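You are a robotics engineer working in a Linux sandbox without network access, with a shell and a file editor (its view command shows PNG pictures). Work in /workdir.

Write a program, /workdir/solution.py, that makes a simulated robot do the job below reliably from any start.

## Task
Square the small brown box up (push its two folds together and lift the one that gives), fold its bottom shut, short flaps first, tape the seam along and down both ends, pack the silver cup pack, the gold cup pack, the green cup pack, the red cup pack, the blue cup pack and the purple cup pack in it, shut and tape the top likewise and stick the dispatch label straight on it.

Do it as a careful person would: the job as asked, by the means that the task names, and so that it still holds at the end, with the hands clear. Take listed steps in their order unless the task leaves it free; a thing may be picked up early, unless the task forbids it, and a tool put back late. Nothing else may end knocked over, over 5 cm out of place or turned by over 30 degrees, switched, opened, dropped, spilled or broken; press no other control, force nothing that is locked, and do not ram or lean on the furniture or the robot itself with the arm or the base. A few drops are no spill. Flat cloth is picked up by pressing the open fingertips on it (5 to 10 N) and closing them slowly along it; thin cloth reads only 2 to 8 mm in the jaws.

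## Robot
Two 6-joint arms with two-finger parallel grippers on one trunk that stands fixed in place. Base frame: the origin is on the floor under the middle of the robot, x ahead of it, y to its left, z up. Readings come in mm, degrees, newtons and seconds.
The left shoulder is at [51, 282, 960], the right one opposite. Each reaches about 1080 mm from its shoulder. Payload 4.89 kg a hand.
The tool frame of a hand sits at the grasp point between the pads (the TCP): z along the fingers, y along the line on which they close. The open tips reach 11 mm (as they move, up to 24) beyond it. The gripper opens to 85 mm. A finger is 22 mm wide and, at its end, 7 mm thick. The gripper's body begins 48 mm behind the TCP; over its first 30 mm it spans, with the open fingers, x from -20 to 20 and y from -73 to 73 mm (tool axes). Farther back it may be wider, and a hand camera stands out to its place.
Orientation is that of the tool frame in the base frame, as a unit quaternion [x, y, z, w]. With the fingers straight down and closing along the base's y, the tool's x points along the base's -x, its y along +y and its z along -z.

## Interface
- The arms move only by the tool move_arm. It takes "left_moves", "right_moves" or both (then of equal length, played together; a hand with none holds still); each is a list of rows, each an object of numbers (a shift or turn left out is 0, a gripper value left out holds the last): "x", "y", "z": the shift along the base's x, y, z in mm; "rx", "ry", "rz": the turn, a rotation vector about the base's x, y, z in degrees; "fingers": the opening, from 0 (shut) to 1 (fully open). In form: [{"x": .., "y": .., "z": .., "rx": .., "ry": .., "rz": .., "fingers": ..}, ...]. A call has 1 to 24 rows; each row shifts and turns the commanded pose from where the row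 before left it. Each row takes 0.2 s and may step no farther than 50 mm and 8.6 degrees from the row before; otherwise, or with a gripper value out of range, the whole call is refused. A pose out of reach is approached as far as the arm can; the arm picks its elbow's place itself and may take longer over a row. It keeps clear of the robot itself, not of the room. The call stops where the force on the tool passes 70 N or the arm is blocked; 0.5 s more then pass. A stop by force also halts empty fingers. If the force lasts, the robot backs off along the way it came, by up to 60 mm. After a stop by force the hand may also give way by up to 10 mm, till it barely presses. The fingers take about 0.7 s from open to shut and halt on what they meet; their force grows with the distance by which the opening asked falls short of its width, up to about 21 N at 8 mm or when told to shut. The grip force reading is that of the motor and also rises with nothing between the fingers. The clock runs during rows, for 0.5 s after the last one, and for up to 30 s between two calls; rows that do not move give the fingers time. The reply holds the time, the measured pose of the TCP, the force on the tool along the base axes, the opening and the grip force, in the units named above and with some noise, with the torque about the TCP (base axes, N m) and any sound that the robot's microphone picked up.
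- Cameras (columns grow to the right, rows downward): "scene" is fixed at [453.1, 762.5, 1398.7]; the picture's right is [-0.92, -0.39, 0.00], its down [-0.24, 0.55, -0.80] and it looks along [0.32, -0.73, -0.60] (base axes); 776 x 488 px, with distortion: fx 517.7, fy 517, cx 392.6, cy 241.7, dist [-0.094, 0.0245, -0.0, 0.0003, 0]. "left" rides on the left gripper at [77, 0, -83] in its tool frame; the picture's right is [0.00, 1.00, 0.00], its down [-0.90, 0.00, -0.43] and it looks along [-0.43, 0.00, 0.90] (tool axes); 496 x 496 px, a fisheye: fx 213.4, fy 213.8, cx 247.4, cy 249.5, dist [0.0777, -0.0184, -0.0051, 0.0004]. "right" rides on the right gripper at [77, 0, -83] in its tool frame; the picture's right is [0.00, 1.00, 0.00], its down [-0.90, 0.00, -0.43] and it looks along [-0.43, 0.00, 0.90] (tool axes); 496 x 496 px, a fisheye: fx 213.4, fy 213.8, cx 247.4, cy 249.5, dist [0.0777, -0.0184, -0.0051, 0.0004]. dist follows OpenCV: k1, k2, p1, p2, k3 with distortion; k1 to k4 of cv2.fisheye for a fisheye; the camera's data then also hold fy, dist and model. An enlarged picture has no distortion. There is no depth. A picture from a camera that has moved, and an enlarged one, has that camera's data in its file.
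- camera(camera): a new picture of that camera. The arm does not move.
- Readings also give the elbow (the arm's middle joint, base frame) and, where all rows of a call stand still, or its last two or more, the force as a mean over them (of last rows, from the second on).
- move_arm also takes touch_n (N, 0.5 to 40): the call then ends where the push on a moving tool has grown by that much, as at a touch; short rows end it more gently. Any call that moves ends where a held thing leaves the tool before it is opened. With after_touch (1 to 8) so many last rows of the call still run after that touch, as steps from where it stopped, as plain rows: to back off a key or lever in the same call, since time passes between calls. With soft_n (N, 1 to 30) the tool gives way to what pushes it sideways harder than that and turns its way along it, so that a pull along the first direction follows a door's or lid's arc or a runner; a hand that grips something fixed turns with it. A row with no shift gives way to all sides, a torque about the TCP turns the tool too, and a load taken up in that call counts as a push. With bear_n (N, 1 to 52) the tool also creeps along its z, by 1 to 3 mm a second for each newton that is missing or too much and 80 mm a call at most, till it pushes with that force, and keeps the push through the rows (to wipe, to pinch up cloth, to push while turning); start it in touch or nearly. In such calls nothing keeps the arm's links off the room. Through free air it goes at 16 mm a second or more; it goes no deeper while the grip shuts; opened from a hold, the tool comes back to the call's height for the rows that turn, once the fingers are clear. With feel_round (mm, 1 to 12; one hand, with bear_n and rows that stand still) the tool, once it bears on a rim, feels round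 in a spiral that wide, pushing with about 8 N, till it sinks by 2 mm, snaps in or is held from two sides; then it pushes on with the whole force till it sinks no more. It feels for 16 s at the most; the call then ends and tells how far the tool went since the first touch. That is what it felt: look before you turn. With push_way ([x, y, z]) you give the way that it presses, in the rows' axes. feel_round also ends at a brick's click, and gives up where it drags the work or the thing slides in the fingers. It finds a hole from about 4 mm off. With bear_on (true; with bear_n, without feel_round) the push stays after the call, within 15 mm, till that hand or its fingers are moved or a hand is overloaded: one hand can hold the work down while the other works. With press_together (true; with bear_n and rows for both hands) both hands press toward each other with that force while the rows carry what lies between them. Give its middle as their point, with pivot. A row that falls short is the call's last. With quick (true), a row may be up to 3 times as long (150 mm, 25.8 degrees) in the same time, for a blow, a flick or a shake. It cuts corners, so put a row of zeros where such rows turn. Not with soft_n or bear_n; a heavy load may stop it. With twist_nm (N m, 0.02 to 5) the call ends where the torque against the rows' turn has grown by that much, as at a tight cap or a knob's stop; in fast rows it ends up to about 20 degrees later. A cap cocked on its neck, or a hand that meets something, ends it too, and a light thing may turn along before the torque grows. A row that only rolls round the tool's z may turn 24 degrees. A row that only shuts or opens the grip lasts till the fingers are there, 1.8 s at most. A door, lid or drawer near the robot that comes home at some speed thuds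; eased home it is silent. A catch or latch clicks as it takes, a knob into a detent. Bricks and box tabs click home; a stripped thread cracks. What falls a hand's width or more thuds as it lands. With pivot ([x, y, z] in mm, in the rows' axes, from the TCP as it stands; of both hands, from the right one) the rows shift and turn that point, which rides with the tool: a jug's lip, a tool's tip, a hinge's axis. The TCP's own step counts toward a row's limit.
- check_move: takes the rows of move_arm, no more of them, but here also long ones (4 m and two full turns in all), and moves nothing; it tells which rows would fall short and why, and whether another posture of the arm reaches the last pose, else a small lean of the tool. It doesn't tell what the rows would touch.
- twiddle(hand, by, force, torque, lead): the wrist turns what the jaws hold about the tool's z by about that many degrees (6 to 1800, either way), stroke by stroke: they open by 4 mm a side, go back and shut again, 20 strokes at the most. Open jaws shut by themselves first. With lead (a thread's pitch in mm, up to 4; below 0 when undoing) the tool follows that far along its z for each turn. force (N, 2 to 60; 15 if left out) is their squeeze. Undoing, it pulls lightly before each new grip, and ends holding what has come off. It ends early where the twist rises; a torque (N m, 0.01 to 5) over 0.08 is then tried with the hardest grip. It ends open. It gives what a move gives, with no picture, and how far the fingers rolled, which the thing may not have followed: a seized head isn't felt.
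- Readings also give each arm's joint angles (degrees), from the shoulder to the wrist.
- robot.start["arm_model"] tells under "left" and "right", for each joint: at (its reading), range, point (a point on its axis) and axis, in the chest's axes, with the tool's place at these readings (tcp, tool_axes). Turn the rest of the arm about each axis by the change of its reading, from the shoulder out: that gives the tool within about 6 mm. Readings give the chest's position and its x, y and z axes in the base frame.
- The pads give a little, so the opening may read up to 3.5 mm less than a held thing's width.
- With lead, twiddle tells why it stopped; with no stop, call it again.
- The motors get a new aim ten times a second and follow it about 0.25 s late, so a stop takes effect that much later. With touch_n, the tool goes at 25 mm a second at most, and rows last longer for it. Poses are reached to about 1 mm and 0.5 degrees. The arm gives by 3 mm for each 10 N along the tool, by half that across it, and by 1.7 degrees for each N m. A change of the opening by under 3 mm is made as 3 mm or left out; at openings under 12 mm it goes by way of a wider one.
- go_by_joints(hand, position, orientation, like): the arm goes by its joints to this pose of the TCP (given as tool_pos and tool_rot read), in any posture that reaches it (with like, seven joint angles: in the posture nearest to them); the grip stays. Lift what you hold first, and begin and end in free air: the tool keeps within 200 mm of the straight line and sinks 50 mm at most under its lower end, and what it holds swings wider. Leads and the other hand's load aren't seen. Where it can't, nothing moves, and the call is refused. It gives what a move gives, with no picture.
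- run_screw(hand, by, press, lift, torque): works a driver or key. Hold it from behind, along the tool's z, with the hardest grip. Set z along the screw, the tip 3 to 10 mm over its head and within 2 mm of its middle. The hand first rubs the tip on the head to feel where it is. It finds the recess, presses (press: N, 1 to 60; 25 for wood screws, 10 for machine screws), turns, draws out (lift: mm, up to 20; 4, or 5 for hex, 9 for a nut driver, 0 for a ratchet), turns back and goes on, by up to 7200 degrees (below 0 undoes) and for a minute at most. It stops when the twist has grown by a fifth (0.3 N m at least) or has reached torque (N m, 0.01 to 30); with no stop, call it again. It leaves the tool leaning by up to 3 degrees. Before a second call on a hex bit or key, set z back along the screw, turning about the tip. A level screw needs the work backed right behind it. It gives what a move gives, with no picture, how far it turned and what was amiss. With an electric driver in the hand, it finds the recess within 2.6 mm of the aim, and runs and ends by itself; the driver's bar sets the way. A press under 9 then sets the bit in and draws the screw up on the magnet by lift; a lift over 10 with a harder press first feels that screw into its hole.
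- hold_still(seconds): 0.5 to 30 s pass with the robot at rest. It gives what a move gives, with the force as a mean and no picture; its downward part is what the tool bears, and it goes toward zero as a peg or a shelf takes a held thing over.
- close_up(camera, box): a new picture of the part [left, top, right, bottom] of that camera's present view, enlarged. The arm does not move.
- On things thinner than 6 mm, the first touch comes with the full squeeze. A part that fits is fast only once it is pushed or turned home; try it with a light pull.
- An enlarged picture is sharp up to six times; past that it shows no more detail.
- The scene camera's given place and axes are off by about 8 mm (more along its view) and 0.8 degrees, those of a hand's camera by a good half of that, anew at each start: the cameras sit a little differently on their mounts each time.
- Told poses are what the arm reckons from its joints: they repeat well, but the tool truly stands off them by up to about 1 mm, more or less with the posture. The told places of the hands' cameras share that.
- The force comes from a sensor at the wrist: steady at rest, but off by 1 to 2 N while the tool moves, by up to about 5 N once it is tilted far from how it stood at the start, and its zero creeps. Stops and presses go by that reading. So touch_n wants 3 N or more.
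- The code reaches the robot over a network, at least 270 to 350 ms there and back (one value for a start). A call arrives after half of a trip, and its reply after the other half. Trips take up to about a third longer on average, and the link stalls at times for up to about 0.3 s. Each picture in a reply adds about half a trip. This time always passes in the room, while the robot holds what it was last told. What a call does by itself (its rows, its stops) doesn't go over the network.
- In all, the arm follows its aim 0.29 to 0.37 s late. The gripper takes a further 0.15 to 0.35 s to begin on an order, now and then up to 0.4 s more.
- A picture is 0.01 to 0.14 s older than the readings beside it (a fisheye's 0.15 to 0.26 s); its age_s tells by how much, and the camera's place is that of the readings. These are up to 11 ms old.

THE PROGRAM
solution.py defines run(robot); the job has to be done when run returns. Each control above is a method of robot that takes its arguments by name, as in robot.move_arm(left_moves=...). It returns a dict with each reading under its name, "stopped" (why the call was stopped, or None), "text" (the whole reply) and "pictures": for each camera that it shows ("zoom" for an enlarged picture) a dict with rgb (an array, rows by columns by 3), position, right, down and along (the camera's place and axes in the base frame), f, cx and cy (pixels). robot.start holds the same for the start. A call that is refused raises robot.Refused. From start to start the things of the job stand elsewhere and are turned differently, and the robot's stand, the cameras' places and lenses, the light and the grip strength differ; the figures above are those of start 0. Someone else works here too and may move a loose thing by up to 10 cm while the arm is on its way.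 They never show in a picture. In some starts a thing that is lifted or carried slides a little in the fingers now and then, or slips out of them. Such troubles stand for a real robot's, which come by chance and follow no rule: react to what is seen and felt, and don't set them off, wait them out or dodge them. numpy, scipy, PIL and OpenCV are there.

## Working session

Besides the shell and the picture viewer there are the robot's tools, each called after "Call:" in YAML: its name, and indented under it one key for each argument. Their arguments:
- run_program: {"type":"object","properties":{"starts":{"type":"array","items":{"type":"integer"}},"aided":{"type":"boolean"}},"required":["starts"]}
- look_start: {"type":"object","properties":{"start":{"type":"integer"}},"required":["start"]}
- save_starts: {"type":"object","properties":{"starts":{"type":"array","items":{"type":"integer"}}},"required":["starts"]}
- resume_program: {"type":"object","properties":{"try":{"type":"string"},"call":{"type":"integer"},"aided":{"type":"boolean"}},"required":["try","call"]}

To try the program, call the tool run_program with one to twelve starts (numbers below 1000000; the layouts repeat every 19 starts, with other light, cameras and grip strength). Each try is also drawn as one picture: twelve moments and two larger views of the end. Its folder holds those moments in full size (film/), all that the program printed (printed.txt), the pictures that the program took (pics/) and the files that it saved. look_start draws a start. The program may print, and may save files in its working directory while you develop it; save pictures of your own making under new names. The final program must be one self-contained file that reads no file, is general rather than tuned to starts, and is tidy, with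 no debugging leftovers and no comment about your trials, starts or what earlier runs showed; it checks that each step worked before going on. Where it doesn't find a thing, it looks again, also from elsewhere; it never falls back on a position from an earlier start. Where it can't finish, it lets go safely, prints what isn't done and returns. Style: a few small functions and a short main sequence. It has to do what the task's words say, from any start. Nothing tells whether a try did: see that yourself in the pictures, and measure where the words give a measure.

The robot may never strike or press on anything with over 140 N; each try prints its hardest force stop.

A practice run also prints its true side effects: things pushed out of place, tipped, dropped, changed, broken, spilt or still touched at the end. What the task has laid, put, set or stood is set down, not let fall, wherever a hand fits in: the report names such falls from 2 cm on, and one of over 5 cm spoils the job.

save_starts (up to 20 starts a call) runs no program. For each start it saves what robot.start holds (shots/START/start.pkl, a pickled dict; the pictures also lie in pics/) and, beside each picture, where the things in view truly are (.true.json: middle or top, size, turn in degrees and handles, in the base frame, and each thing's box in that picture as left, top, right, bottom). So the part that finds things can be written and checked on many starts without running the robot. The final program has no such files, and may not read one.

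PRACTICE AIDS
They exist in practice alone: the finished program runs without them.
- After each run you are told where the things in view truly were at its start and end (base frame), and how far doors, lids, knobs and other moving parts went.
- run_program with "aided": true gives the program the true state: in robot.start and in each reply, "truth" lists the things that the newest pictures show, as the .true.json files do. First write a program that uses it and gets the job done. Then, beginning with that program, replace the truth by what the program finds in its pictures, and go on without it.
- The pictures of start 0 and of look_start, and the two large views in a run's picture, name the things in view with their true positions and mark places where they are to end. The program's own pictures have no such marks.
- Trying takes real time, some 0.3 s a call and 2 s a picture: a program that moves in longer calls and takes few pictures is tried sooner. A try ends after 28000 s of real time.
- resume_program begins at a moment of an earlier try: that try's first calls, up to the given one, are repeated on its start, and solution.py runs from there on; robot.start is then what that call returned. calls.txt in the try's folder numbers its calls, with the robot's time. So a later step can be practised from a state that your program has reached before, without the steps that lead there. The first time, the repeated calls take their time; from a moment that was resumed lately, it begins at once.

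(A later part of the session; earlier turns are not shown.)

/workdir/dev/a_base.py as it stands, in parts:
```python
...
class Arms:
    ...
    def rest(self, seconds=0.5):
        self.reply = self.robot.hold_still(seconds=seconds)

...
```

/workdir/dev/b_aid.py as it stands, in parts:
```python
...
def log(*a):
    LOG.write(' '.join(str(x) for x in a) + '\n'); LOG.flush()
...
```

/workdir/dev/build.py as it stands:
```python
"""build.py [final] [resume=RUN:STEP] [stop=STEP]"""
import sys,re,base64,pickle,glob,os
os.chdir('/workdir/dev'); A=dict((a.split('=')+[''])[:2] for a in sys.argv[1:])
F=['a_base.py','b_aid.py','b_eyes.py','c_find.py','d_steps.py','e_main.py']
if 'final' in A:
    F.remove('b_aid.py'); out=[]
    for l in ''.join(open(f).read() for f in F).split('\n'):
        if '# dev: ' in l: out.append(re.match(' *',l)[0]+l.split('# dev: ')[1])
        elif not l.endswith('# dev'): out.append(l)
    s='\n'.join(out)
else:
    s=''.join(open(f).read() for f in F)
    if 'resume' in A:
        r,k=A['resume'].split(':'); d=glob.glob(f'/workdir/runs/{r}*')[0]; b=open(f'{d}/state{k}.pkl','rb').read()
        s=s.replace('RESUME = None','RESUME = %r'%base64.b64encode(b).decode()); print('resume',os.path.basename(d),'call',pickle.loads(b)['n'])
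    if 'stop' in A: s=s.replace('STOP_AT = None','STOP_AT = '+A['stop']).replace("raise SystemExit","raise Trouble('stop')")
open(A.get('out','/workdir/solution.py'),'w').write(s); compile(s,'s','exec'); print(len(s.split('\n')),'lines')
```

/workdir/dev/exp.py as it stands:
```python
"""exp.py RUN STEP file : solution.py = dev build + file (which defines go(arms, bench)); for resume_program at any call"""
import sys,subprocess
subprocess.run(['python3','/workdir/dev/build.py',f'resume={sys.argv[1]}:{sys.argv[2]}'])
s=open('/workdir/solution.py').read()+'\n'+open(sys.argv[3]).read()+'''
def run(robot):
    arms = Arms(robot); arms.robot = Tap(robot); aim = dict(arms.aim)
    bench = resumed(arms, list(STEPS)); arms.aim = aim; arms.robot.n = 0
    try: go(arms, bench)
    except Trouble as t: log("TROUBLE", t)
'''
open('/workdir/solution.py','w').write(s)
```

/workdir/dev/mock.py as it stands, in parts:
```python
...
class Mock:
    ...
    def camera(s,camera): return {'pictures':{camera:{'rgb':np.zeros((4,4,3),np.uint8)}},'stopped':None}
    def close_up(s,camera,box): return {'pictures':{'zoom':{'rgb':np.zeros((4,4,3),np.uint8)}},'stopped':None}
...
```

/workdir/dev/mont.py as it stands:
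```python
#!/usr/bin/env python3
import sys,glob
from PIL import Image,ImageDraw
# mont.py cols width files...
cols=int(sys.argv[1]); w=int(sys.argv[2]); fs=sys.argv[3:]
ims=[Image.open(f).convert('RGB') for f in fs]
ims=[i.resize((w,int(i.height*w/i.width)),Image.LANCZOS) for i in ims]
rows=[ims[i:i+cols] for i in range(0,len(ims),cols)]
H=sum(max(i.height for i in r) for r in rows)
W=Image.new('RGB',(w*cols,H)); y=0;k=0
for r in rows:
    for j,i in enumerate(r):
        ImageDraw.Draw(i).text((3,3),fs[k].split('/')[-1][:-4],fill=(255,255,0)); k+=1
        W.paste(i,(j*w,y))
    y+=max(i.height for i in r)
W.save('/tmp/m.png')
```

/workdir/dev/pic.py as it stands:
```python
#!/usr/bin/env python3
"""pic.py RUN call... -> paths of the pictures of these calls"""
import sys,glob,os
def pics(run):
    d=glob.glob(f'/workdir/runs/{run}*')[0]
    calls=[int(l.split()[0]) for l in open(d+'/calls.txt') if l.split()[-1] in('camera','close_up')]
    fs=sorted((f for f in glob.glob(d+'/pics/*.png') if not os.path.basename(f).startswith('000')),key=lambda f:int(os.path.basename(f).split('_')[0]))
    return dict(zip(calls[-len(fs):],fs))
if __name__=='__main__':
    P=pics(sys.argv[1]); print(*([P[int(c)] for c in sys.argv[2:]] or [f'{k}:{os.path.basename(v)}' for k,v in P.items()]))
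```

View /tmp/m.png

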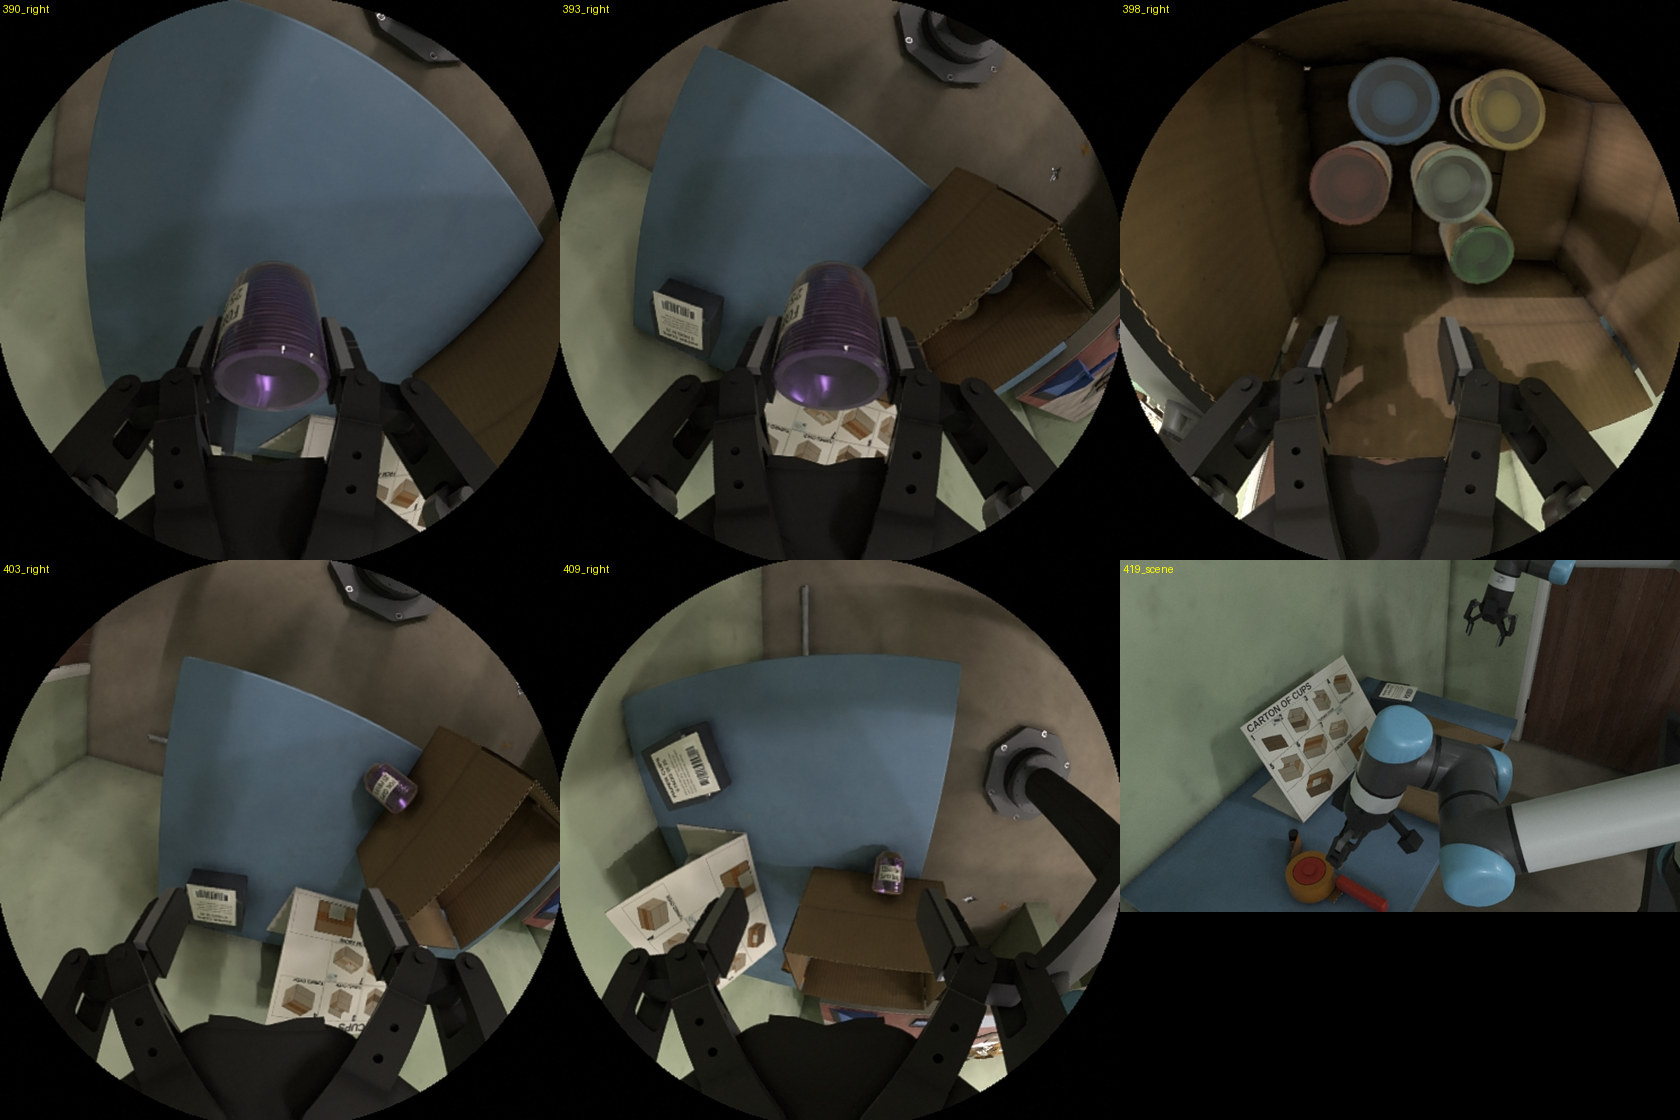

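```bash
cd /workdir/runs; grep -h "sag" 041_*/log.txt | awk '{print $2}' | sort | uniq -c; grep -h "sag" 041_*/log.txt | awk '{print $3}' | sort -n | head -8 | tr '\n' ' '; echo; grep -c "seat" 041_*/log.txt | tr '\n' ' '; echo; grep "thud\|left the tool" 041_*/log.txt 038_*/log.txt | grep -v "in row 1 " | cut -c1-150; echo; awk '/STEP 3/,/STEP 4/' 041_start21/log.txt | grep "seat\|STEP\|gun\|!" | cut -c1-150 | head -30; grep STEP 041_start21/log.txt 041_start26/log.txt | cut -c1-80
```

```text
    205 0
      1 12
      6 4
0.22 0.36 0.68 0.7 0.71 0.72 0.74 0.76 
041_start21/log.txt:18 041_start24/log.txt:10 041_start26/log.txt:10 041_start27/log.txt:5 041_start28/log.txt:10 041_start29/log.txt:5 041_start30/log.txt:10 041_start31/log.txt:10 041_start33/log.txt:10 041_start35/log.txt:10 041_start36/log.txt:10 041_start38/log.txt:10 
041_start21/log.txt:   ! #48 move_arm 89.5 stopped in row 3 (left hand): the held thing left the tool; the commanded pose is now the 
041_start21/log.txt:   ! #534 move_arm 1108.6 stopped in row 2 (left hand): the held thing left the tool; the commanded pose is now the 
041_start21/log.txt:   ! #545 move_arm 1128.6 stopped in row 2 (left hand): the held thing left the tool; the commanded pose is now the 
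041_start21/log.txt:   ! #549 move_arm 1135.8 stopped in row 2 (left hand): the held thing left the tool; the commanded pose is now the 
041_start21/log.txt:   ! #558 move_arm 1156.1 stopped in row 3 (left hand): the held thing left the tool; the commanded pose is now the 
041_start24/log.txt:   ! #48 move_arm 89.9 stopped in row 3 (left hand): the held thing left the tool; the commanded pose is now the 
041_start24/log.txt:   ! #183 move_arm 406.6 stopped in row 3 (left hand): the held thing left the tool; the commanded pose is now the 
041_start24/log.txt:   ! #317 move_arm 642.8 stopped in row 9 (right hand): the held thing left the tool; the commanded pose is now the
041_start26/log.txt:   ! #48 move_arm 89.6 stopped in row 3 (left hand): the held thing left the tool; the commanded pose is now the 
041_start26/log.txt:   ! #482 move_arm 995.4 stopped in row 2 (left hand): the held thing left the tool; the commanded pose is now the 
041_start26/log.txt:   ! #486 move_arm 1002.5 stopped in row 2 (left hand): the held thing left the tool; the commanded pose is now the 
041_start26/log.txt:   ! #490 move_arm 1009.5 stopped in row 2 (left hand): the held thing left the tool; the commanded pose is now the 
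041_start26/log.txt:   ! #495 move_arm 1021.8 stopped in row 3 (left hand): the held thing left the tool; the commanded pose is now the 
041_start27/log.txt:   ! #48 move_arm 94.1 stopped in row 3 (right hand): the held thing left the tool; the commanded pose is now the
041_start27/log.txt:   ! #303 move_arm 640.7 heard: thud stopped in row 10 (right hand): the held thing left the tool; the commanded pose is now th
041_start27/log.txt:   ! #304 move_arm 642.0 heard: thud, thud
041_start28/log.txt:   ! #48 move_arm 91.9 stopped in row 3 (right hand): the held thing left the tool; the commanded pose is now the
041_start28/log.txt:   ! #484 move_arm 997.7 stopped in row 2 (left hand): the held thing left the tool; the commanded pose is now the 
041_start28/log.txt:   ! #495 move_arm 1018.0 stopped in row 2 (left hand): the held thing left the tool; the commanded pose is now the 
041_start28/log.txt:   ! #499 move_arm 1025.3 stopped in row 2 (left hand): the held thing left the tool; the commanded pose is now the 
041_start28/log.txt:   ! #503 move_arm 1032.5 stopped in row 2 (left hand): the held thing left the tool; the commanded pose is now the 
041_start28/log.txt:   ! #508 move_arm 1045.8 stopped in row 3 (left hand): the held thing left the tool; the commanded pose is now the 
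041_start29/log.txt:   ! #48 move_arm 90.9 stopped in row 3 (left hand): the held thing left the tool; the commanded pose is now the 
041_start29/log.txt:   ! #216 move_arm 469.1 stopped in row 10 (right hand): the held thing left the tool; the commanded pose is now th
041_start29/log.txt:   ! #346 move_arm 693.2 heard: thud stopped in row 9 (right hand): the held thing left the tool; the commanded pose is now the
041_start30/log.txt:   ! #48 move_arm 94.6 stopped in row 3 (right hand): the held thing left the tool; the commanded pose is now the
041_start30/log.txt:   ! #461 move_arm 979.0 stopped in row 2 (left hand): the held thing left the tool; the commanded pose is now the 
041_start30/log.txt:   ! #472 move_arm 999.6 stopped in row 2 (left hand): the held thing left the tool; the commanded pose is now the 
041_start30/log.txt:   ! #476 move_arm 1007.0 stopped in row 2 (left hand): the held thing left the tool; the commanded pose is now the 
041_start30/log.txt:   ! #480 move_arm 1014.1 stopped in row 2 (left hand): the held thing left the tool; the commanded pose is now the 
041_start30/log.txt:   ! #485 move_arm 1026.6 stopped in row 3 (left hand): the held thing left the tool; the commanded pose is now the 
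041_start31/log.txt:   ! #48 move_arm 96.6 stopped in row 3 (right hand): the held thing left the tool; the commanded pose is now the
041_start33/log.txt:   ! #48 move_arm 91.5 stopped in row 3 (left hand): the held thing left the tool; the commanded pose is now the 
041_start33/log.txt:   ! #232 move_arm 507.3 stopped in row 8 (right hand): the held thing left the tool; the commanded pose is now the
041_start33/log.txt:   ! #465 move_arm 989.8 stopped in row 2 (left hand): the held thing left the tool; the commanded pose is now the 
041_start33/log.txt:   ! #476 move_arm 1009.9 stopped in row 2 (left hand): the held thing left the tool; the commanded pose is now the 
041_start33/log.txt:   ! #480 move_arm 1017.3 stopped in row 2 (left hand): the held thing left the tool; the commanded pose is now the 
041_start33/log.txt:   ! #484 move_arm 1024.6 stopped in row 2 (left hand): the held thing left the tool; the commanded pose is now the 
041_start33/log.txt:   ! #489 move_arm 1037.2 stopped in row 3 (left hand): the held thing left the tool; the commanded pose is now the 
041_start35/log.txt:   ! #48 move_arm 92.3 stopped in row 3 (right hand): the held thing left the tool; the commanded pose is now the
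041_start35/log.txt:   ! #470 move_arm 991.3 stopped in row 2 (left hand): the held thing left the tool; the commanded pose is now the 
041_start35/log.txt:   ! #481 move_arm 1011.2 stopped in row 2 (left hand): the held thing left the tool; the commanded pose is now the 
041_start35/log.txt:   ! #485 move_arm 1018.5 stopped in row 2 (left hand): the held thing left the tool; the commanded pose is now the 
041_start35/log.txt:   ! #489 move_arm 1025.7 stopped in row 2 (left hand): the held thing left the tool; the commanded pose is now the 
041_start35/log.txt:   ! #494 move_arm 1038.4 stopped in row 3 (left hand): the held thing left the tool; the commanded pose is now the 
041_start36/log.txt:   ! #48 move_arm 92.7 stopped in row 3 (right hand): the held thing left the tool; the commanded pose is now the
041_start36/log.txt:   ! #472 move_arm 976.9 stopped in row 2 (left hand): the held thing left the tool; the commanded pose is now the 
041_start36/log.txt:   ! #483 move_arm 996.7 stopped in row 2 (left hand): the held thing left the tool; the commanded pose is now the 
041_start36/log.txt:   ! #487 move_arm 1003.7 stopped in row 2 (left hand): the held thing left the tool; the commanded pose is now the 
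041_start36/log.txt:   ! #491 move_arm 1010.6 stopped in row 2 (left hand): the held thing left the tool; the commanded pose is now the 
041_start38/log.txt:   ! #48 move_arm 93.8 stopped in row 3 (left hand): the held thing left the tool; the commanded pose is now the 
038_start22/log.txt:   ! #48 move_arm 91.1 stopped in row 3 (left hand): the held thing left the tool; the commanded pose is now the 
038_start22/log.txt:   ! #391 move_arm 828.5 stopped in row 3 (right hand): the held thing left the tool; the commanded pose is now the
038_start24/log.txt:   ! #48 move_arm 88.5 stopped in row 3 (right hand): the held thing left the tool; the commanded pose is now the
038_start24/log.txt:   ! #161 move_arm 340.8 stopped in row 4 (right hand): the held thing left the tool; the commanded pose is now the
038_start25/log.txt:   ! #48 move_arm 92.3 stopped in row 3 (left hand): the held thing left the tool; the commanded pose is now the 
038_start25/log.txt:   ! #147 move_arm 322.5 stopped in row 3 (right hand): the held thing left the tool; the commanded pose is now the
038_start25/log.txt:   ! #391 move_arm 830.9 the right forearm leant on something, up to 13 N stopped in row 3 (right hand): the held thing left the t
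038_start26/log.txt:   ! #48 move_arm 90.5 stopped in row 3 (left hand): the held thing left the tool; the commanded pose is now the 
038_start26/log.txt:   ! #265 move_arm 567.8 stopped in row 8 (right hand): the held thing left the tool; the commanded pose is now the
038_start26/log.txt:   ! #301 move_arm 639.4 stopped in row 8 (right hand): the held thing left the tool; the commanded pose is now the
038_start26/log.txt:   ! #382 move_arm 812.6 stopped in row 3 (right hand): the held thing left the tool; the commanded pose is now the
038_start26/log.txt:   ! #428 move_arm 922.8 stopped in row 2 (left hand): the held thing left the tool; the commanded pose is now the 
038_start26/log.txt:   ! #431 move_arm 929.2 stopped in row 2 (left hand): the held thing left the tool; the commanded pose is now the 
038_start26/log.txt:   ! #438 move_arm 942.6 stopped in row 2 (left hand): the held thing left the tool; the commanded pose is now the 
038_start26/log.txt:   ! #441 move_arm 947.6 stopped in row 2 (left hand): the held thing left the tool; the commanded pose is now the 
038_start28/log.txt:   ! #48 move_arm 91.5 stopped in row 3 (left hand): the held thing left the tool; the commanded pose is now the 
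038_start28/log.txt:   ! #257 move_arm 551.9 heard: thud
038_start30/log.txt:   ! #48 move_arm 92.9 stopped in row 3 (left hand): the held thing left the tool; the commanded pose is now the 
038_start30/log.txt:   ! #287 move_arm 621.9 stopped in row 10 (right hand): the held thing left the tool; the commanded pose is now th
038_start33/log.txt:   ! #48 move_arm 91.6 stopped in row 3 (left hand): the held thing left the tool; the commanded pose is now the 
038_start33/log.txt:   ! #380 move_arm 830.8 stopped in row 3 (right hand): the held thing left the tool; the commanded pose is now the
038_start35/log.txt:   ! #48 move_arm 91.5 stopped in row 3 (right hand): the held thing left the tool; the commanded pose is now the
038_start36/log.txt:   ! #48 move_arm 92.2 stopped in row 3 (left hand): the held thing left the tool; the commanded pose is now the 
038_start37/log.txt:   ! #48 move_arm 92.8 stopped in row 3 (right hand): the held thing left the tool; the commanded pose is now the
038_start38/log.txt:   ! #48 move_arm 97.2 stopped in row 3 (right hand): the held thing left the tool; the commanded pose is now the
038_start38/log.txt:   ! #162 move_arm 359.4 stopped in row 5 (right hand): the held thing left the tool; the commanded pose is now the
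038_start46/log.txt:   ! #48 move_arm 90.6 stopped in row 3 (left hand): the held thing left the tool; the commanded pose is now the 
038_start46/log.txt:   ! #151 move_arm 318.5 stopped in row 3 (right hand): the held thing left the tool; the commanded pose is now the
038_start46/log.txt:   ! #393 move_arm 814.3 the right forearm leant on something, up to 6 N stopped in row 3 (right hand): the held thing left the to

== STEP 3 tape the bottom #113 t=253
     T#119 red tape gun [763.0, 662.0, 769.0] -10.0 0 [[668.0, 660.0, 769.0]]
   seat [0. 0. 0. 0.] 0.0 grip 24.7 true h[-3.7 -0.2  0.4] c[-2.7 -0.7  0.5] swing 0.0
   seat [ 0. -0.  0. -0.] 0.18 grip 24.5 true h[-3.2 -0.4  0.2] c[-3.1 -0.9 -0.5] swing -0.4
   seat [0. 0. 0. 0.] 0.0 grip 24.8 true h[-3.4  0.2  1. ] c[-3.3  0.5 -0.5] swing -0.9
   seat [0. 0. 0. 0.] 0.0 grip 24.4 true h[-3.2 -0.2  1.1] c[-3.3 -0.6 -0.3] swing -0.9
     T#146 red tape gun [762.0, 661.0, 769.0] -10.0 0 [[667.0, 659.0, 769.0]]
   seat [ 0.  0.  0. -0.] 0.53 grip 25.3 true h[-2.2 -0.3  0.4] c[-2.2 -0.8  0.2] swing -0.1
   seat [-0.3  3.6  1.4  0.9] 0.5 grip 24.5 true h[-2.4 -0.5 -4.2] c[-2.  -0.  -2.3] swing 1.1
   seat [-0.   1.   1.1 -0.2] 0.51 grip 24.6 true h[-1.3  0.1 -1.2] c[-1.3  0.3 -3.7] swing -1.6
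   ! #165 move_arm 362.9 heard: rip, rip
   ! #166 move_arm 364.7 the right forearm leant on something, up to 11 N
   ! #171 hold_still 371.5 heard: rip
   ! #173 move_arm 375.0 heard: rip
   ! #176 move_arm 385.6 heard: rip, rip, rip
   ! #177 move_arm 390.1 heard: rip, rip, rip
   ! #183 move_arm 401.3 heard: rip
   ! #185 move_arm 403.9 heard: rip
   ! #186 move_arm 406.3 heard: rip
   seat [-0.7  3.3  0.2  2.1] 0.62 grip 24.9 true h[-1.1  2.9 -3.6] c[-0.3 -1.3 -2.6] swing 0.6
   ! #189 move_arm 413.0 heard: snap
   seat [ 0.   2.6 -0.9 -0.6] 0.6 grip 24.6 true h[-0.4 -0.5 -3.3] c[-0.5 -0.6 -2.2] swing 0.7
== STEP 4 turn the box over #203 t=446
041_start21/log.txt:== STEP 0 square the box up #37 t=71
041_start21/log.txt:== STEP 1 stand it bottom up #68 t=142
041_start21/log.txt:== STEP 2 fold the bottom shut #95 t=200
041_start21/log.txt:== STEP 3 tape the bottom #113 t=253
041_start21/log.txt:== STEP 4 turn the box over #203 t=446
041_start21/log.txt:== STEP 5 pack the cup packs #222 t=490
041_start21/log.txt:== STEP 6 fold the top shut #385 t=771
041_start21/log.txt:== STEP 7 tape the top #420 t=863
041_start21/log.txt:== STEP 8 stick the label on #516 t=1064
041_start26/log.txt:== STEP 0 square the box up #37 t=71
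041_start26/log.txt:== STEP 1 stand it bottom up #68 t=142
041_start26/log.txt:== STEP 2 fold the bottom shut #95 t=200
041_start26/log.txt:== STEP 3 tape the bottom #113 t=253
041_start26/log.txt:== STEP 4 turn the box over #180 t=392
041_start26/log.txt:== STEP 5 pack the cup packs #199 t=436
041_start26/log.txt:== STEP 6 fold the top shut #354 t=704
041_start26/log.txt:== STEP 7 tape the top #389 t=796
041_start26/log.txt:== STEP 8 stick the label on #454 t=931
```

```bash
cd /workdir/runs; grep -h "   ! " 041_*/log.txt 038_*/log.txt | sed 's/^   ! #[0-9]* [a-z_]* [0-9.]* //; s/[0-9]\+/N/g; s/rip, //g' | cut -c1-90 | sort | uniq -c | sort -rn | head -20; grep -B1 -A1 "leant" 041_*/log.txt 038_*/log.txt | cut -c1-150; cd ../dev;  ./pic.py 041_start21 | tr ' ' '\n' | awk -F: '$1>118 && $1<170' | tr '\n' ' '; ./pic.py 041_start26 | tr ' ' '\n' | awk -F: '$1>118 && $1<140' | tr '\n' ' '
```

```text
    265 heard: rip
     52 stopped in row N (left hand): the held thing left the tool; the commanded pose is now the 
     43 stopped in row N (right hand): the force on the tool changed by as much as was asked; the 
     41 stopped in row N (right hand): the held thing left the tool; the commanded pose is now the
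     38 heard: snap
     36 heard: snap, rip
     35 the right forearm leant on something, up to N N
      6 the right forearm leant on something, up to N N heard: rip
      2 the right forearm leant on something, up to N N stopped in row N (right hand): the held th
      2 stopped in row N (right hand): the held thing left the tool; the commanded pose is now th
      2 heard: thud stopped in row N (right hand): the held thing left the tool; the commanded pos
      1 stopped in row N (right hand): the force on the tool changed by as much as was asked; the
      1 heard: thud, thud
      1 heard: thud
041_start21/log.txt-roll [-137.9   18.   110. ] #165 t=363 | l e[-0.3  0.4  0.3] F[0.1,0.1,-0.7] w22.0
041_start21/log.txt:   ! #166 move_arm 364.7 the right forearm leant on something, up to 11 N
041_start21/log.txt-   feel -3 1.5
--
041_start35/log.txt-roll [-135.9   18.   110. ] #138 t=313 | l e[ 0.3  0.1 -0.1] F[6.1,3.2,-3.8] w22.1
041_start35/log.txt:   ! #139 move_arm 314.4 the right forearm leant on something, up to 9 N
041_start35/log.txt:   ! #140 hold_still 315.8 the right forearm leant on something, up to 4 N
041_start35/log.txt:   ! #141 move_arm 317.4 the right forearm leant on something, up to 7 N
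041_start35/log.txt:   ! #142 hold_still 318.7 the right forearm leant on something, up to 5 N
041_start35/log.txt-   feel -3 0.0
041_start35/log.txt:   ! #143 move_arm 320.0 the right forearm leant on something, up to 5 N
041_start35/log.txt-   feel 0 4.3
041_start35/log.txt:   ! #145 move_arm 322.9 the right forearm leant on something, up to 4 N heard: rip
041_start35/log.txt:   ! #146 move_arm 325.1 the right forearm leant on something, up to 7 N heard: rip
041_start35/log.txt-roll [-100.     6.8  105. ] #146 t=325 | l e[-0.6  0.4  2. ] F[2.3,3.7,5.3] w22.1
041_start35/log.txt:   ! #147 move_arm 328.1 the right forearm leant on something, up to 11 N
041_start35/log.txt-   ! #149 move_arm 335.8 heard: rip, rip, rip
--
041_start35/log.txt-roll [-136.   18.  110.] #416 t=866 | l e[ 0.6 -0.2 -0.4] F[5.7,2.5,-3.5] w22.1
041_start35/log.txt:   ! #417 move_arm 867.5 the right forearm leant on something, up to 5 N
041_start35/log.txt:   ! #419 move_arm 870.4 the right forearm leant on something, up to 5 N
041_start35/log.txt-   feel -3 2.0
--
041_start35/log.txt-   feel 0 8.3
041_start35/log.txt:   ! #424 move_arm 877.8 the right forearm leant on something, up to 5 N heard: rip
041_start35/log.txt-roll [-100.     9.6  105. ] #424 t=878 | l e[0.  0.2 0.7] F[3.9,2.5,1.3] w22.1
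041_start35/log.txt:   ! #425 move_arm 880.8 the right forearm leant on something, up to 8 N
041_start35/log.txt-   ! #427 move_arm 888.5 heard: rip, rip, rip
--
038_start22/log.txt-roll [-136.6   18.   110. ] #379 t=811 | l e[ 1.7 -1.   3.5] F[0.7,3.2,-4.6] w21.8
038_start22/log.txt:   ! #380 move_arm 812.9 the right forearm leant on something, up to 5 N
038_start22/log.txt-   feel -3.0 -0.3
038_start22/log.txt:   ! #384 move_arm 818.1 the right forearm leant on something, up to 5 N
038_start22/log.txt-   feel 1.0 -0.8
--
038_start25/log.txt-roll [-137.4   18.   110. ] #377 t=811 | l e[-0.5 -1.5  4.9] F[-0.5,0.2,-4.5] w22.0
038_start25/log.txt:   ! #378 move_arm 812.4 the right forearm leant on something, up to 14 N
038_start25/log.txt:   ! #379 hold_still 813.7 the right forearm leant on something, up to 5 N
038_start25/log.txt:   ! #380 move_arm 815.2 the right forearm leant on something, up to 10 N
038_start25/log.txt:   ! #381 hold_still 816.5 the right forearm leant on something, up to 5 N
038_start25/log.txt-   feel -3.0 2.4
038_start25/log.txt:   ! #382 move_arm 817.8 the right forearm leant on something, up to 10 N
038_start25/log.txt:   ! #383 hold_still 819.1 the right forearm leant on something, up to 4 N
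038_start25/log.txt-   feel 0.6 1.7
038_start25/log.txt:   ! #384 move_arm 820.3 the right forearm leant on something, up to 8 N
038_start25/log.txt:   ! #385 hold_still 821.7 the right forearm leant on something, up to 5 N
038_start25/log.txt-   feel 4.6 3.4
038_start25/log.txt:   ! #386 move_arm 822.9 the right forearm leant on something, up to 6 N
038_start25/log.txt:   ! #387 hold_still 824.2 the right forearm leant on something, up to 5 N
038_start25/log.txt-   feel 7.4 5.3
038_start25/log.txt:   ! #388 move_arm 825.3 the right forearm leant on something, up to 8 N
038_start25/log.txt:   ! #389 hold_still 826.9 the right forearm leant on something, up to 5 N
038_start25/log.txt-   feel 9.0 7.5
038_start25/log.txt:   ! #390 move_arm 829.1 the right forearm leant on something, up to 18 N heard: rip
038_start25/log.txt-roll [-100.    0.  105.] #390 t=829 | l e[-1.9 -0.6  7.6] F[-6.1,2.7,3.4] w22.0
038_start25/log.txt:   ! #391 move_arm 830.9 the right forearm leant on something, up to 13 N stopped in row 3 (right hand): the held thing left the t
038_start25/log.txt-   ! #394 move_arm 840.9 heard: rip, rip, rip
--
038_start46/log.txt-roll [-135.6   18.   110. ] #379 t=795 | l e[1.6 3.3 6.7] F[3.5,-2.3,-3.7] w21.9
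038_start46/log.txt:   ! #380 move_arm 796.5 the right forearm leant on something, up to 13 N
038_start46/log.txt:   ! #381 hold_still 797.8 the right forearm leant on something, up to 5 N
038_start46/log.txt:   ! #382 move_arm 799.4 the right forearm leant on something, up to 12 N
038_start46/log.txt:   ! #383 hold_still 800.6 the right forearm leant on something, up to 5 N
038_start46/log.txt-   feel -3.0 2.9
038_start46/log.txt:   ! #384 move_arm 801.8 the right forearm leant on something, up to 9 N
038_start46/log.txt:   ! #385 hold_still 803.1 the right forearm leant on something, up to 5 N
038_start46/log.txt-   feel 0.2 2.4
038_start46/log.txt:   ! #386 move_arm 804.2 the right forearm leant on something, up to 7 N
038_start46/log.txt:   ! #387 hold_still 805.5 the right forearm leant on something, up to 4 N
038_start46/log.txt-   feel 3.8 2.7
038_start46/log.txt:   ! #388 move_arm 806.5 the right forearm leant on something, up to 7 N
038_start46/log.txt:   ! #389 hold_still 807.9 the right forearm leant on something, up to 6 N
038_start46/log.txt-   feel 7.1 3.8
038_start46/log.txt:   ! #390 move_arm 809.0 the right forearm leant on something, up to 7 N heard: rip
038_start46/log.txt:   ! #391 hold_still 810.3 the right forearm leant on something, up to 5 N
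038_start46/log.txt-   feel 9.7 6.9
038_start46/log.txt:   ! #392 move_arm 812.5 the right forearm leant on something, up to 17 N heard: rip
038_start46/log.txt-roll [-100.    -0.7  105. ] #392 t=812 | l e[0.5 4.  8.5] F[-1.6,-0.4,2.1] w21.9
038_start46/log.txt:   ! #393 move_arm 814.3 the right forearm leant on something, up to 6 N stopped in row 3 (right hand): the held thing left the to
038_start46/log.txt-   ! #396 move_arm 824.3 heard: rip, rip
119:150_left.png 123:154_left.png 126:158_left.png 130:162_left.png 138:172_left.png 143:177_left.png 146:180_left.png 150:185_left.png 153:188_left.png 157:193_left.png 119:150_left.png 123:155_left.png 126:158_left.png 130:163_left.png 
```

```bash
cd /workdir/dev; cat mock.py kin.py; cat > /tmp/x.py <<'EOF'
def go(arms, bench):
    arms.rest(); log(arms.reply['text'])
    arms.robot.camera(camera='scene'); arms.robot.close_up(camera='scene', box=[330, 0, 776, 300]); arms.robot.camera(camera='left'); arms.robot.camera(camera='right')
EOF
python3 exp.py 041_start35 3 /tmp/x.py
```

```text
import numpy as np,sys,pickle,re
from scipy.spatial.transform import Rotation as Rot
from kin import ARM
def caps(h,q,width=85):
    p,R,P,Ax=ARM[h].fk(q); z=R[:,2]; W=p-242*z; n=P[4]-P[3]; n/=np.linalg.norm(n)
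    hw=50+width*0.14
    return {'upper':(P[1],P[2]+131*n,60),'elbow':(P[2]+160*n,P[2],62),'fore':(P[2],P[3],45),'w1':(P[3]-15*n,P[4],45),
      'w2':(P[4]-(W-P[4])*0.15,W,45),'w3':(W-15*z,p-118*z,42),'palm':(p-72*z-R[:,1]*(hw-10),p-72*z+R[:,1]*(hw-10),22),
      'f1':(p-50*z+R[:,1]*(hw-8),p+10*z+R[:,1]*(width/2+3),11),'f2':(p-50*z-R[:,1]*(hw-8),p+10*z-R[:,1]*(width/2+3),11),
      'cam':(p+R@[40,0,-115],p+R@[84,0,-98],22)}
def segd(a,b,c,d):
    t=np.linspace(0,1,14)[:,None]; X=a+(b-a)*t; v=d-c; s=np.clip((X-c)@v/(v@v),0,1)[:,None]
    return np.linalg.norm(X-c-s*v,axis=1).min()
def boxd(a,b,lo,hi,fr=None):
    X=a+(b-a)*np.linspace(0,1,10)[:,None]
    if fr is not None: X=(X-fr.origin)@fr.R
    return np.linalg.norm(np.maximum(0,np.maximum(lo-X,X-hi)),axis=1).min()
def clear(qs,ws,obst):
    C={h:caps(h,qs[h],ws[h]) for h in qs}; out=[]
    for n,(a,b,r) in C['left'].items():
        for m,(c,d,s) in C['right'].items(): out.append((segd(a,b,c,d)-r-s,'L%s/R%s'%(n,m)))
    for h in C:
        for n,(a,b,r) in C[h].items():
            if n in('w3','palm','cam','f1','f2'):
                for m in('fore','upper'): c,d,s=C[h][m]; out.append((segd(a,b,c,d)-r-s,'%s%s/%s'%(h[0].upper(),n,m)))
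            if n in('f1','f2'): continue
            for m,(lo,hi,*fr) in obst.items(): out.append((boxd(a,b,np.array(lo),np.array(hi),*fr)-r,'%s%s/%s'%(h[0].upper(),n,m)))
    return sorted(out)
OBST={'table':([575,-340,700],[1250,800,740]),'cups':([590,-300,740],[950,-30,808])}
class Refused(Exception): pass
class Mock:
    Refused=Refused
    def __init__(s,q=None):
        s.q=q or {'left':np.array([3.6,14.7,85.1,99.9,90,3.6]),'right':np.array([-2.5,1,95.9,97,89.9,-2.5])}
        s.cmd={h:ARM[h].fk(s.q[h])[:2] for h in s.q}; s.w={h:85. for h in s.q}; s.t=0; s.n=0; s.obst=dict(OBST)
        s.start=s.read(); s.start['arm_model']=pickle.load(open('/workdir/shots/0/start.pkl','rb'))['arm_model']
    def read(s):
        r={'stopped':None,'text':'','time_s':s.t,'pictures':{}}
        for h in s.q:
            p,R=ARM[h].fk(s.q[h])[:2]; r[h+'_tool_pos']=p.round(1).tolist(); r[h+'_tool_rot']=Rot.from_matrix(R).as_quat().tolist()
            r[h+'_contact_force']=[0,0,0]; r[h+'_ft_torque']=[0,0,0]; r[h+'_gripper_width']=s.w[h]; r[h+'_grip_force']=0; r[h+'_joint angles']=np.insert(s.q[h],2,0).tolist()
        return r
    def move_arm(s,left_moves=None,right_moves=None,**kw):
        s.n+=1; rows={h:m for h,m in(('left',left_moves),('right',right_moves)) if m}; worst=(1e9,''); err={h:0 for h in rows}; step=dict(err); s5={h:1 for h in rows}; q3={h:[999,0] for h in rows}
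        N=len(next(iter(rows.values())))
        for i in range(N):
            for h in rows:
                r=rows[h][i]; p,R=s.cmd[h]; g=lambda *k:np.array([r.get(a,0) for a in k],float)
                s.cmd[h]=(p+g('x','y','z'),Rot.from_rotvec(g('rx','ry','rz'),degrees=True).as_matrix()@R)
                if 'fingers' in r: s.w[h]=85*r['fingers']
                q,e=ARM[h].ik(*s.cmd[h],s.q[h]); err[h]=max(err[h],e); step[h]=max(step[h],np.abs(q-s.q[h]).max()); s.q[h]=q; q3[h]=[min(q3[h][0],q[2]),max(q3[h][1],q[2])]; s5[h]=min(s5[h],abs(np.sin(np.radians(q[4]))))
            if i%2==0 or i==N-1: worst=min(worst,clear(s.q,s.w,s.obst)[0])
        s.t+=0.2*N+0.9
        print(s.n,*['%s p%s q%s step%.0f s5=%.2f e%.0f..%.0f%s'%(h[0],s.cmd[h][0].round().astype(int),s.q[h].round().astype(int),step[h],s5[h],*q3[h],' SHORT %.0f'%err[h] if err[h]>1 else '') for h in rows],'clear %.0f %s'%worst)
        return s.read()
    def hold_still(s,seconds): return s.read()
    def camera(s,camera): return {'pictures':{camera:{'rgb':np.zeros((4,4,3),np.uint8)}},'stopped':None}
    def close_up(s,camera,box): return {'pictures':{'zoom':{'rgb':np.zeros((4,4,3),np.uint8)}},'stopped':None}
def from_text(L,R): return {'left':np.array(L,float),'right':np.array(R,float)}
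if __name__=='__main__':
    import os; os.makedirs('/tmp/mock',exist_ok=True); os.chdir('/tmp/mock')
    g={}; exec(open('/workdir/solution.py').read(),g); m=Mock()
    if 'MOCK_START' in g:
        for h,(p,R) in g['MOCK_START'].items(): m.q[h]=ARM[h].ik(np.array(p,float),R,m.q[h],200)[0]
        m=Mock(m.q)
    g['run'](m)
import numpy as np,pickle
from scipy.spatial.transform import Rotation as Rot
M=pickle.load(open('/workdir/shots/0/start.pkl','rb'))['arm_model']
IDX=[0,1,3,4,5,6]
def rv(a,t):
    K=np.array([[0,-a[2],a[1]],[a[2],0,-a[0]],[-a[1],a[0],0]]); return np.eye(3)+np.sin(t)*K+(1-np.cos(t))*K@K
class Arm:
    def __init__(s,h):
        m=M[h]; s.h=h
        s.at=np.array(m['at'])[IDX]; s.P=np.array(m['point'])[IDX]+[0,0,960]; s.Ax=np.array(m['axis'])[IDX]; s.Ax/=np.linalg.norm(s.Ax,axis=1)[:,None]
        s.rng=np.array(m['range'])[IDX]; s.tcp=np.array(m['tcp'])+[0,0,960]; s.R0=Rot.from_matrix(np.array(m['tool_axes']).T).as_matrix()
    def fk(s,q):
        R=np.eye(3);t=np.zeros(3);P=[];Ax=[]
        for i in range(6):
            P.append(R@s.P[i]+t);Ax.append(R@s.Ax[i])
            r=rv(s.Ax[i],np.radians(q[i]-s.at[i])); t=t+R@(s.P[i]-r@s.P[i]); R=R@r
        return R@s.tcp+t,R@s.R0,np.array(P),np.array(Ax)
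    def ik(s,p,R,q0,it=60,clip=True):
        q=np.array(q0,float)
        for _ in range(it):
            pp,RR,P,Ax=s.fk(q)
            e=np.r_[(p-pp)/300,Rot.from_matrix(R@RR.T).as_rotvec()]
            if np.linalg.norm(e)<1e-4: break
            J=np.r_[np.cross(Ax,pp-P).T/300,Ax.T]
            d=np.linalg.solve(J.T@J+1e-4*np.eye(6),J.T@e); d*=min(1,0.3/np.abs(d).max())
            q+=np.degrees(d)
            if clip: q=np.clip(q,s.rng[:,0],s.rng[:,1])
        return q,np.linalg.norm(e)*300
    def allik(s,p,R,n=40):
        rs=np.random.RandomState(0); out=[]
        for _ in range(n):
            q,e=s.ik(p,R,rs.uniform(s.rng[:,0],s.rng[:,1]))
            if e<1 and not any(np.abs(q-o).max()<2 for o in out): out.append(q)
        return out
ARM={h:Arm(h) for h in('left','right')}
if __name__=='__main__':
    np.set_printoptions(precision=1,suppress=True)
    print(ARM['left'].fk([-25.3,9.3,87.9,97.1,89.8,-25.3])[:3])
    print(ARM['right'].fk([1,54.9,25.2,80.1,90,1])[:3])
resume 041_start35 call 113
1280 lines
```

Call:
resume_program:
  try: "041_start35"
  call: 143

```text
start 35: the program ran to its end; ended at 324 s after 5 calls; force stops 0; side effects: cups carton back bottom is still touched; cups carton front bottom is still touched; cups tape gun is still touched; picture: runs/042_start35/film.png
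truly, at the start (base frame, mm): small brown box middle [738.0, 287.0, 742.0], turned -73.0 degrees; silver cup pack middle [715.0, -165.0, 774.0], turned 147.0 degrees; small brown box inside top [696.0, 274.0, 833.0], turned -73.0 degrees; gold cup pack middle [743.0, -66.0, 774.0], turned -115.0 degrees; green cup pack middle [977.0, -238.0, 774.0], turned -76.0 degrees; red cup pack middle [837.0, -112.0, 774.0], turned -15.0 degrees; blue cup pack middle [639.0, -84.0, 774.0], turned -174.0 degrees; purple cup pack middle [830.0, -206.0, 774.0], turned -13.0 degrees; dispatch label middle [950.0, -127.0, 815.0], turned -82.0 degrees; small brown box left bottom flap middle [638.0, 298.0, 749.0], turned to 0.0 degrees (shut 90.0, open 0.0); small brown box front bottom flap middle [646.0, 258.0, 742.0], turned to 0.0 degrees (shut 90.0, open 0.0); small brown box back bottom flap middle [700.0, 86.0, 752.0], turned to 0.0 degrees (shut 90.0, open 0.0); small brown box left wall middle [726.0, 325.0, 749.0], turned to 2.0 degrees (shut 90.0, open 0.0); small brown box right bottom flap middle [715.0, 49.0, 745.0], turned to -0.0 degrees (shut 90.0, open 0.0); small brown box back wall middle [792.0, 115.0, 752.0], turned to 178.0 degrees (shut 90.0, open 0.0); small brown box left top flap middle [814.0, 353.0, 749.0], turned to 0.0 degrees (shut 90.0, open 0.0)
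truly, at the end (base frame, mm): small brown box middle [652.0, 223.0, 881.0], turned -143.0 degrees; silver cup pack middle [715.0, -165.0, 774.0], turned 147.0 degrees; small brown box inside top [708.0, 150.0, 926.0], turned -143.0 degrees; green cup pack middle [977.0, -238.0, 774.0], turned -76.0 degrees; red cup pack middle [837.0, -112.0, 774.0], turned -15.0 degrees; dispatch label middle [950.0, -127.0, 815.0], turned -82.0 degrees; small brown box front bottom flap middle [680.0, 187.0, 932.0], turned to 90.3 degrees (shut 90.0, open 0.0); small brown box back bottom flap middle [733.0, 111.0, 932.0], turned to 90.4 degrees (shut 90.0, open 0.0); small brown box left bottom flap middle [774.0, 202.0, 927.0], turned to 91.7 degrees (shut 90.0, open 0.0); red tape gun middle [537.0, 16.0, 1064.0], turned 37.0 degrees; small brown box right bottom flap middle [638.0, 96.0, 925.0], turned to 94.3 degrees (shut 90.0, open 0.0); small brown box back wall middle [761.0, 75.0, 881.0], turned to 91.1 degrees (shut 90.0, open 0.0); small brown box left wall middle [811.0, 229.0, 881.0], turned to 88.9 degrees (shut 90.0, open 0.0); small brown box right wall middle [602.0, 69.0, 881.0], turned to 88.9 degrees (shut 90.0, open 0.0); small brown box front top flap middle [652.0, 223.0, 785.0], turned to 0.0 degrees (shut 90.0, open 0.0); small brown box left top flap middle [811.0, 229.0, 789.0], turned to 0.0 degrees (shut 90.0, open 0.0)
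truly, parts that move: small brown box left bottom flap turns from 90 (shut) to 0 (open) degrees: 0 at the start, -0.8 to 152.9 on the way, 91.7 at the end; small brown box front bottom flap turns from 90 (shut) to 0 (open) degrees: 0 at the start, 0 to 90.3 on the way, 90.3 at the end; small brown box back bottom flap turns from 90 (shut) to 0 (open) degrees: 0 at the start, 0 to 90.4 on the way, 90.4 at the end; small brown box left wall turns from 90 (shut) to 0 (open) degrees: 2 at the start, 2 to 135 on the way, 88.9 at the end; small brown box right bottom flap turns from 90 (shut) to 0 (open) degrees: -0 at the start, -0.6 to 157 on the way, 94.3 at the end; small brown box back wall turns from 90 (shut) to 0 (open) degrees: 178 at the start, 45 to 178 on the way, 91.1 at the end; small brown box left top flap turns from 90 (shut) to 0 (open) degrees: 0 at the start, 0 to 0 on the way, 0 at the end; small brown box front top flap turns from 90 (shut) to 0 (open) degrees: 0 at the start, 0 to 0.7 on the way, 0 at the end
```

```bash
cd /workdir/dev; grep -i "joint\|leant\|tool_pos" ../runs/042_start35/log.txt; ./mont.py 2 750 ../runs/042_start35/pics/*{zoom,left,right}.png ../runs/042_start35/film/$(ls ../runs/042_start35/film | tail -1)
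```

```text
left_tool_pos: [535.7, 21.5, 1109.8]
left_joint angles: [18.9, 4.8, 0.0, 125.7, 191.9, 68.5, 147.7]
right_tool_pos: [729.3, 168.3, 947.7]
right_joint angles: [25.0, 48.2, 0.0, 61.7, 131.0, 61.5, -52.0]
```

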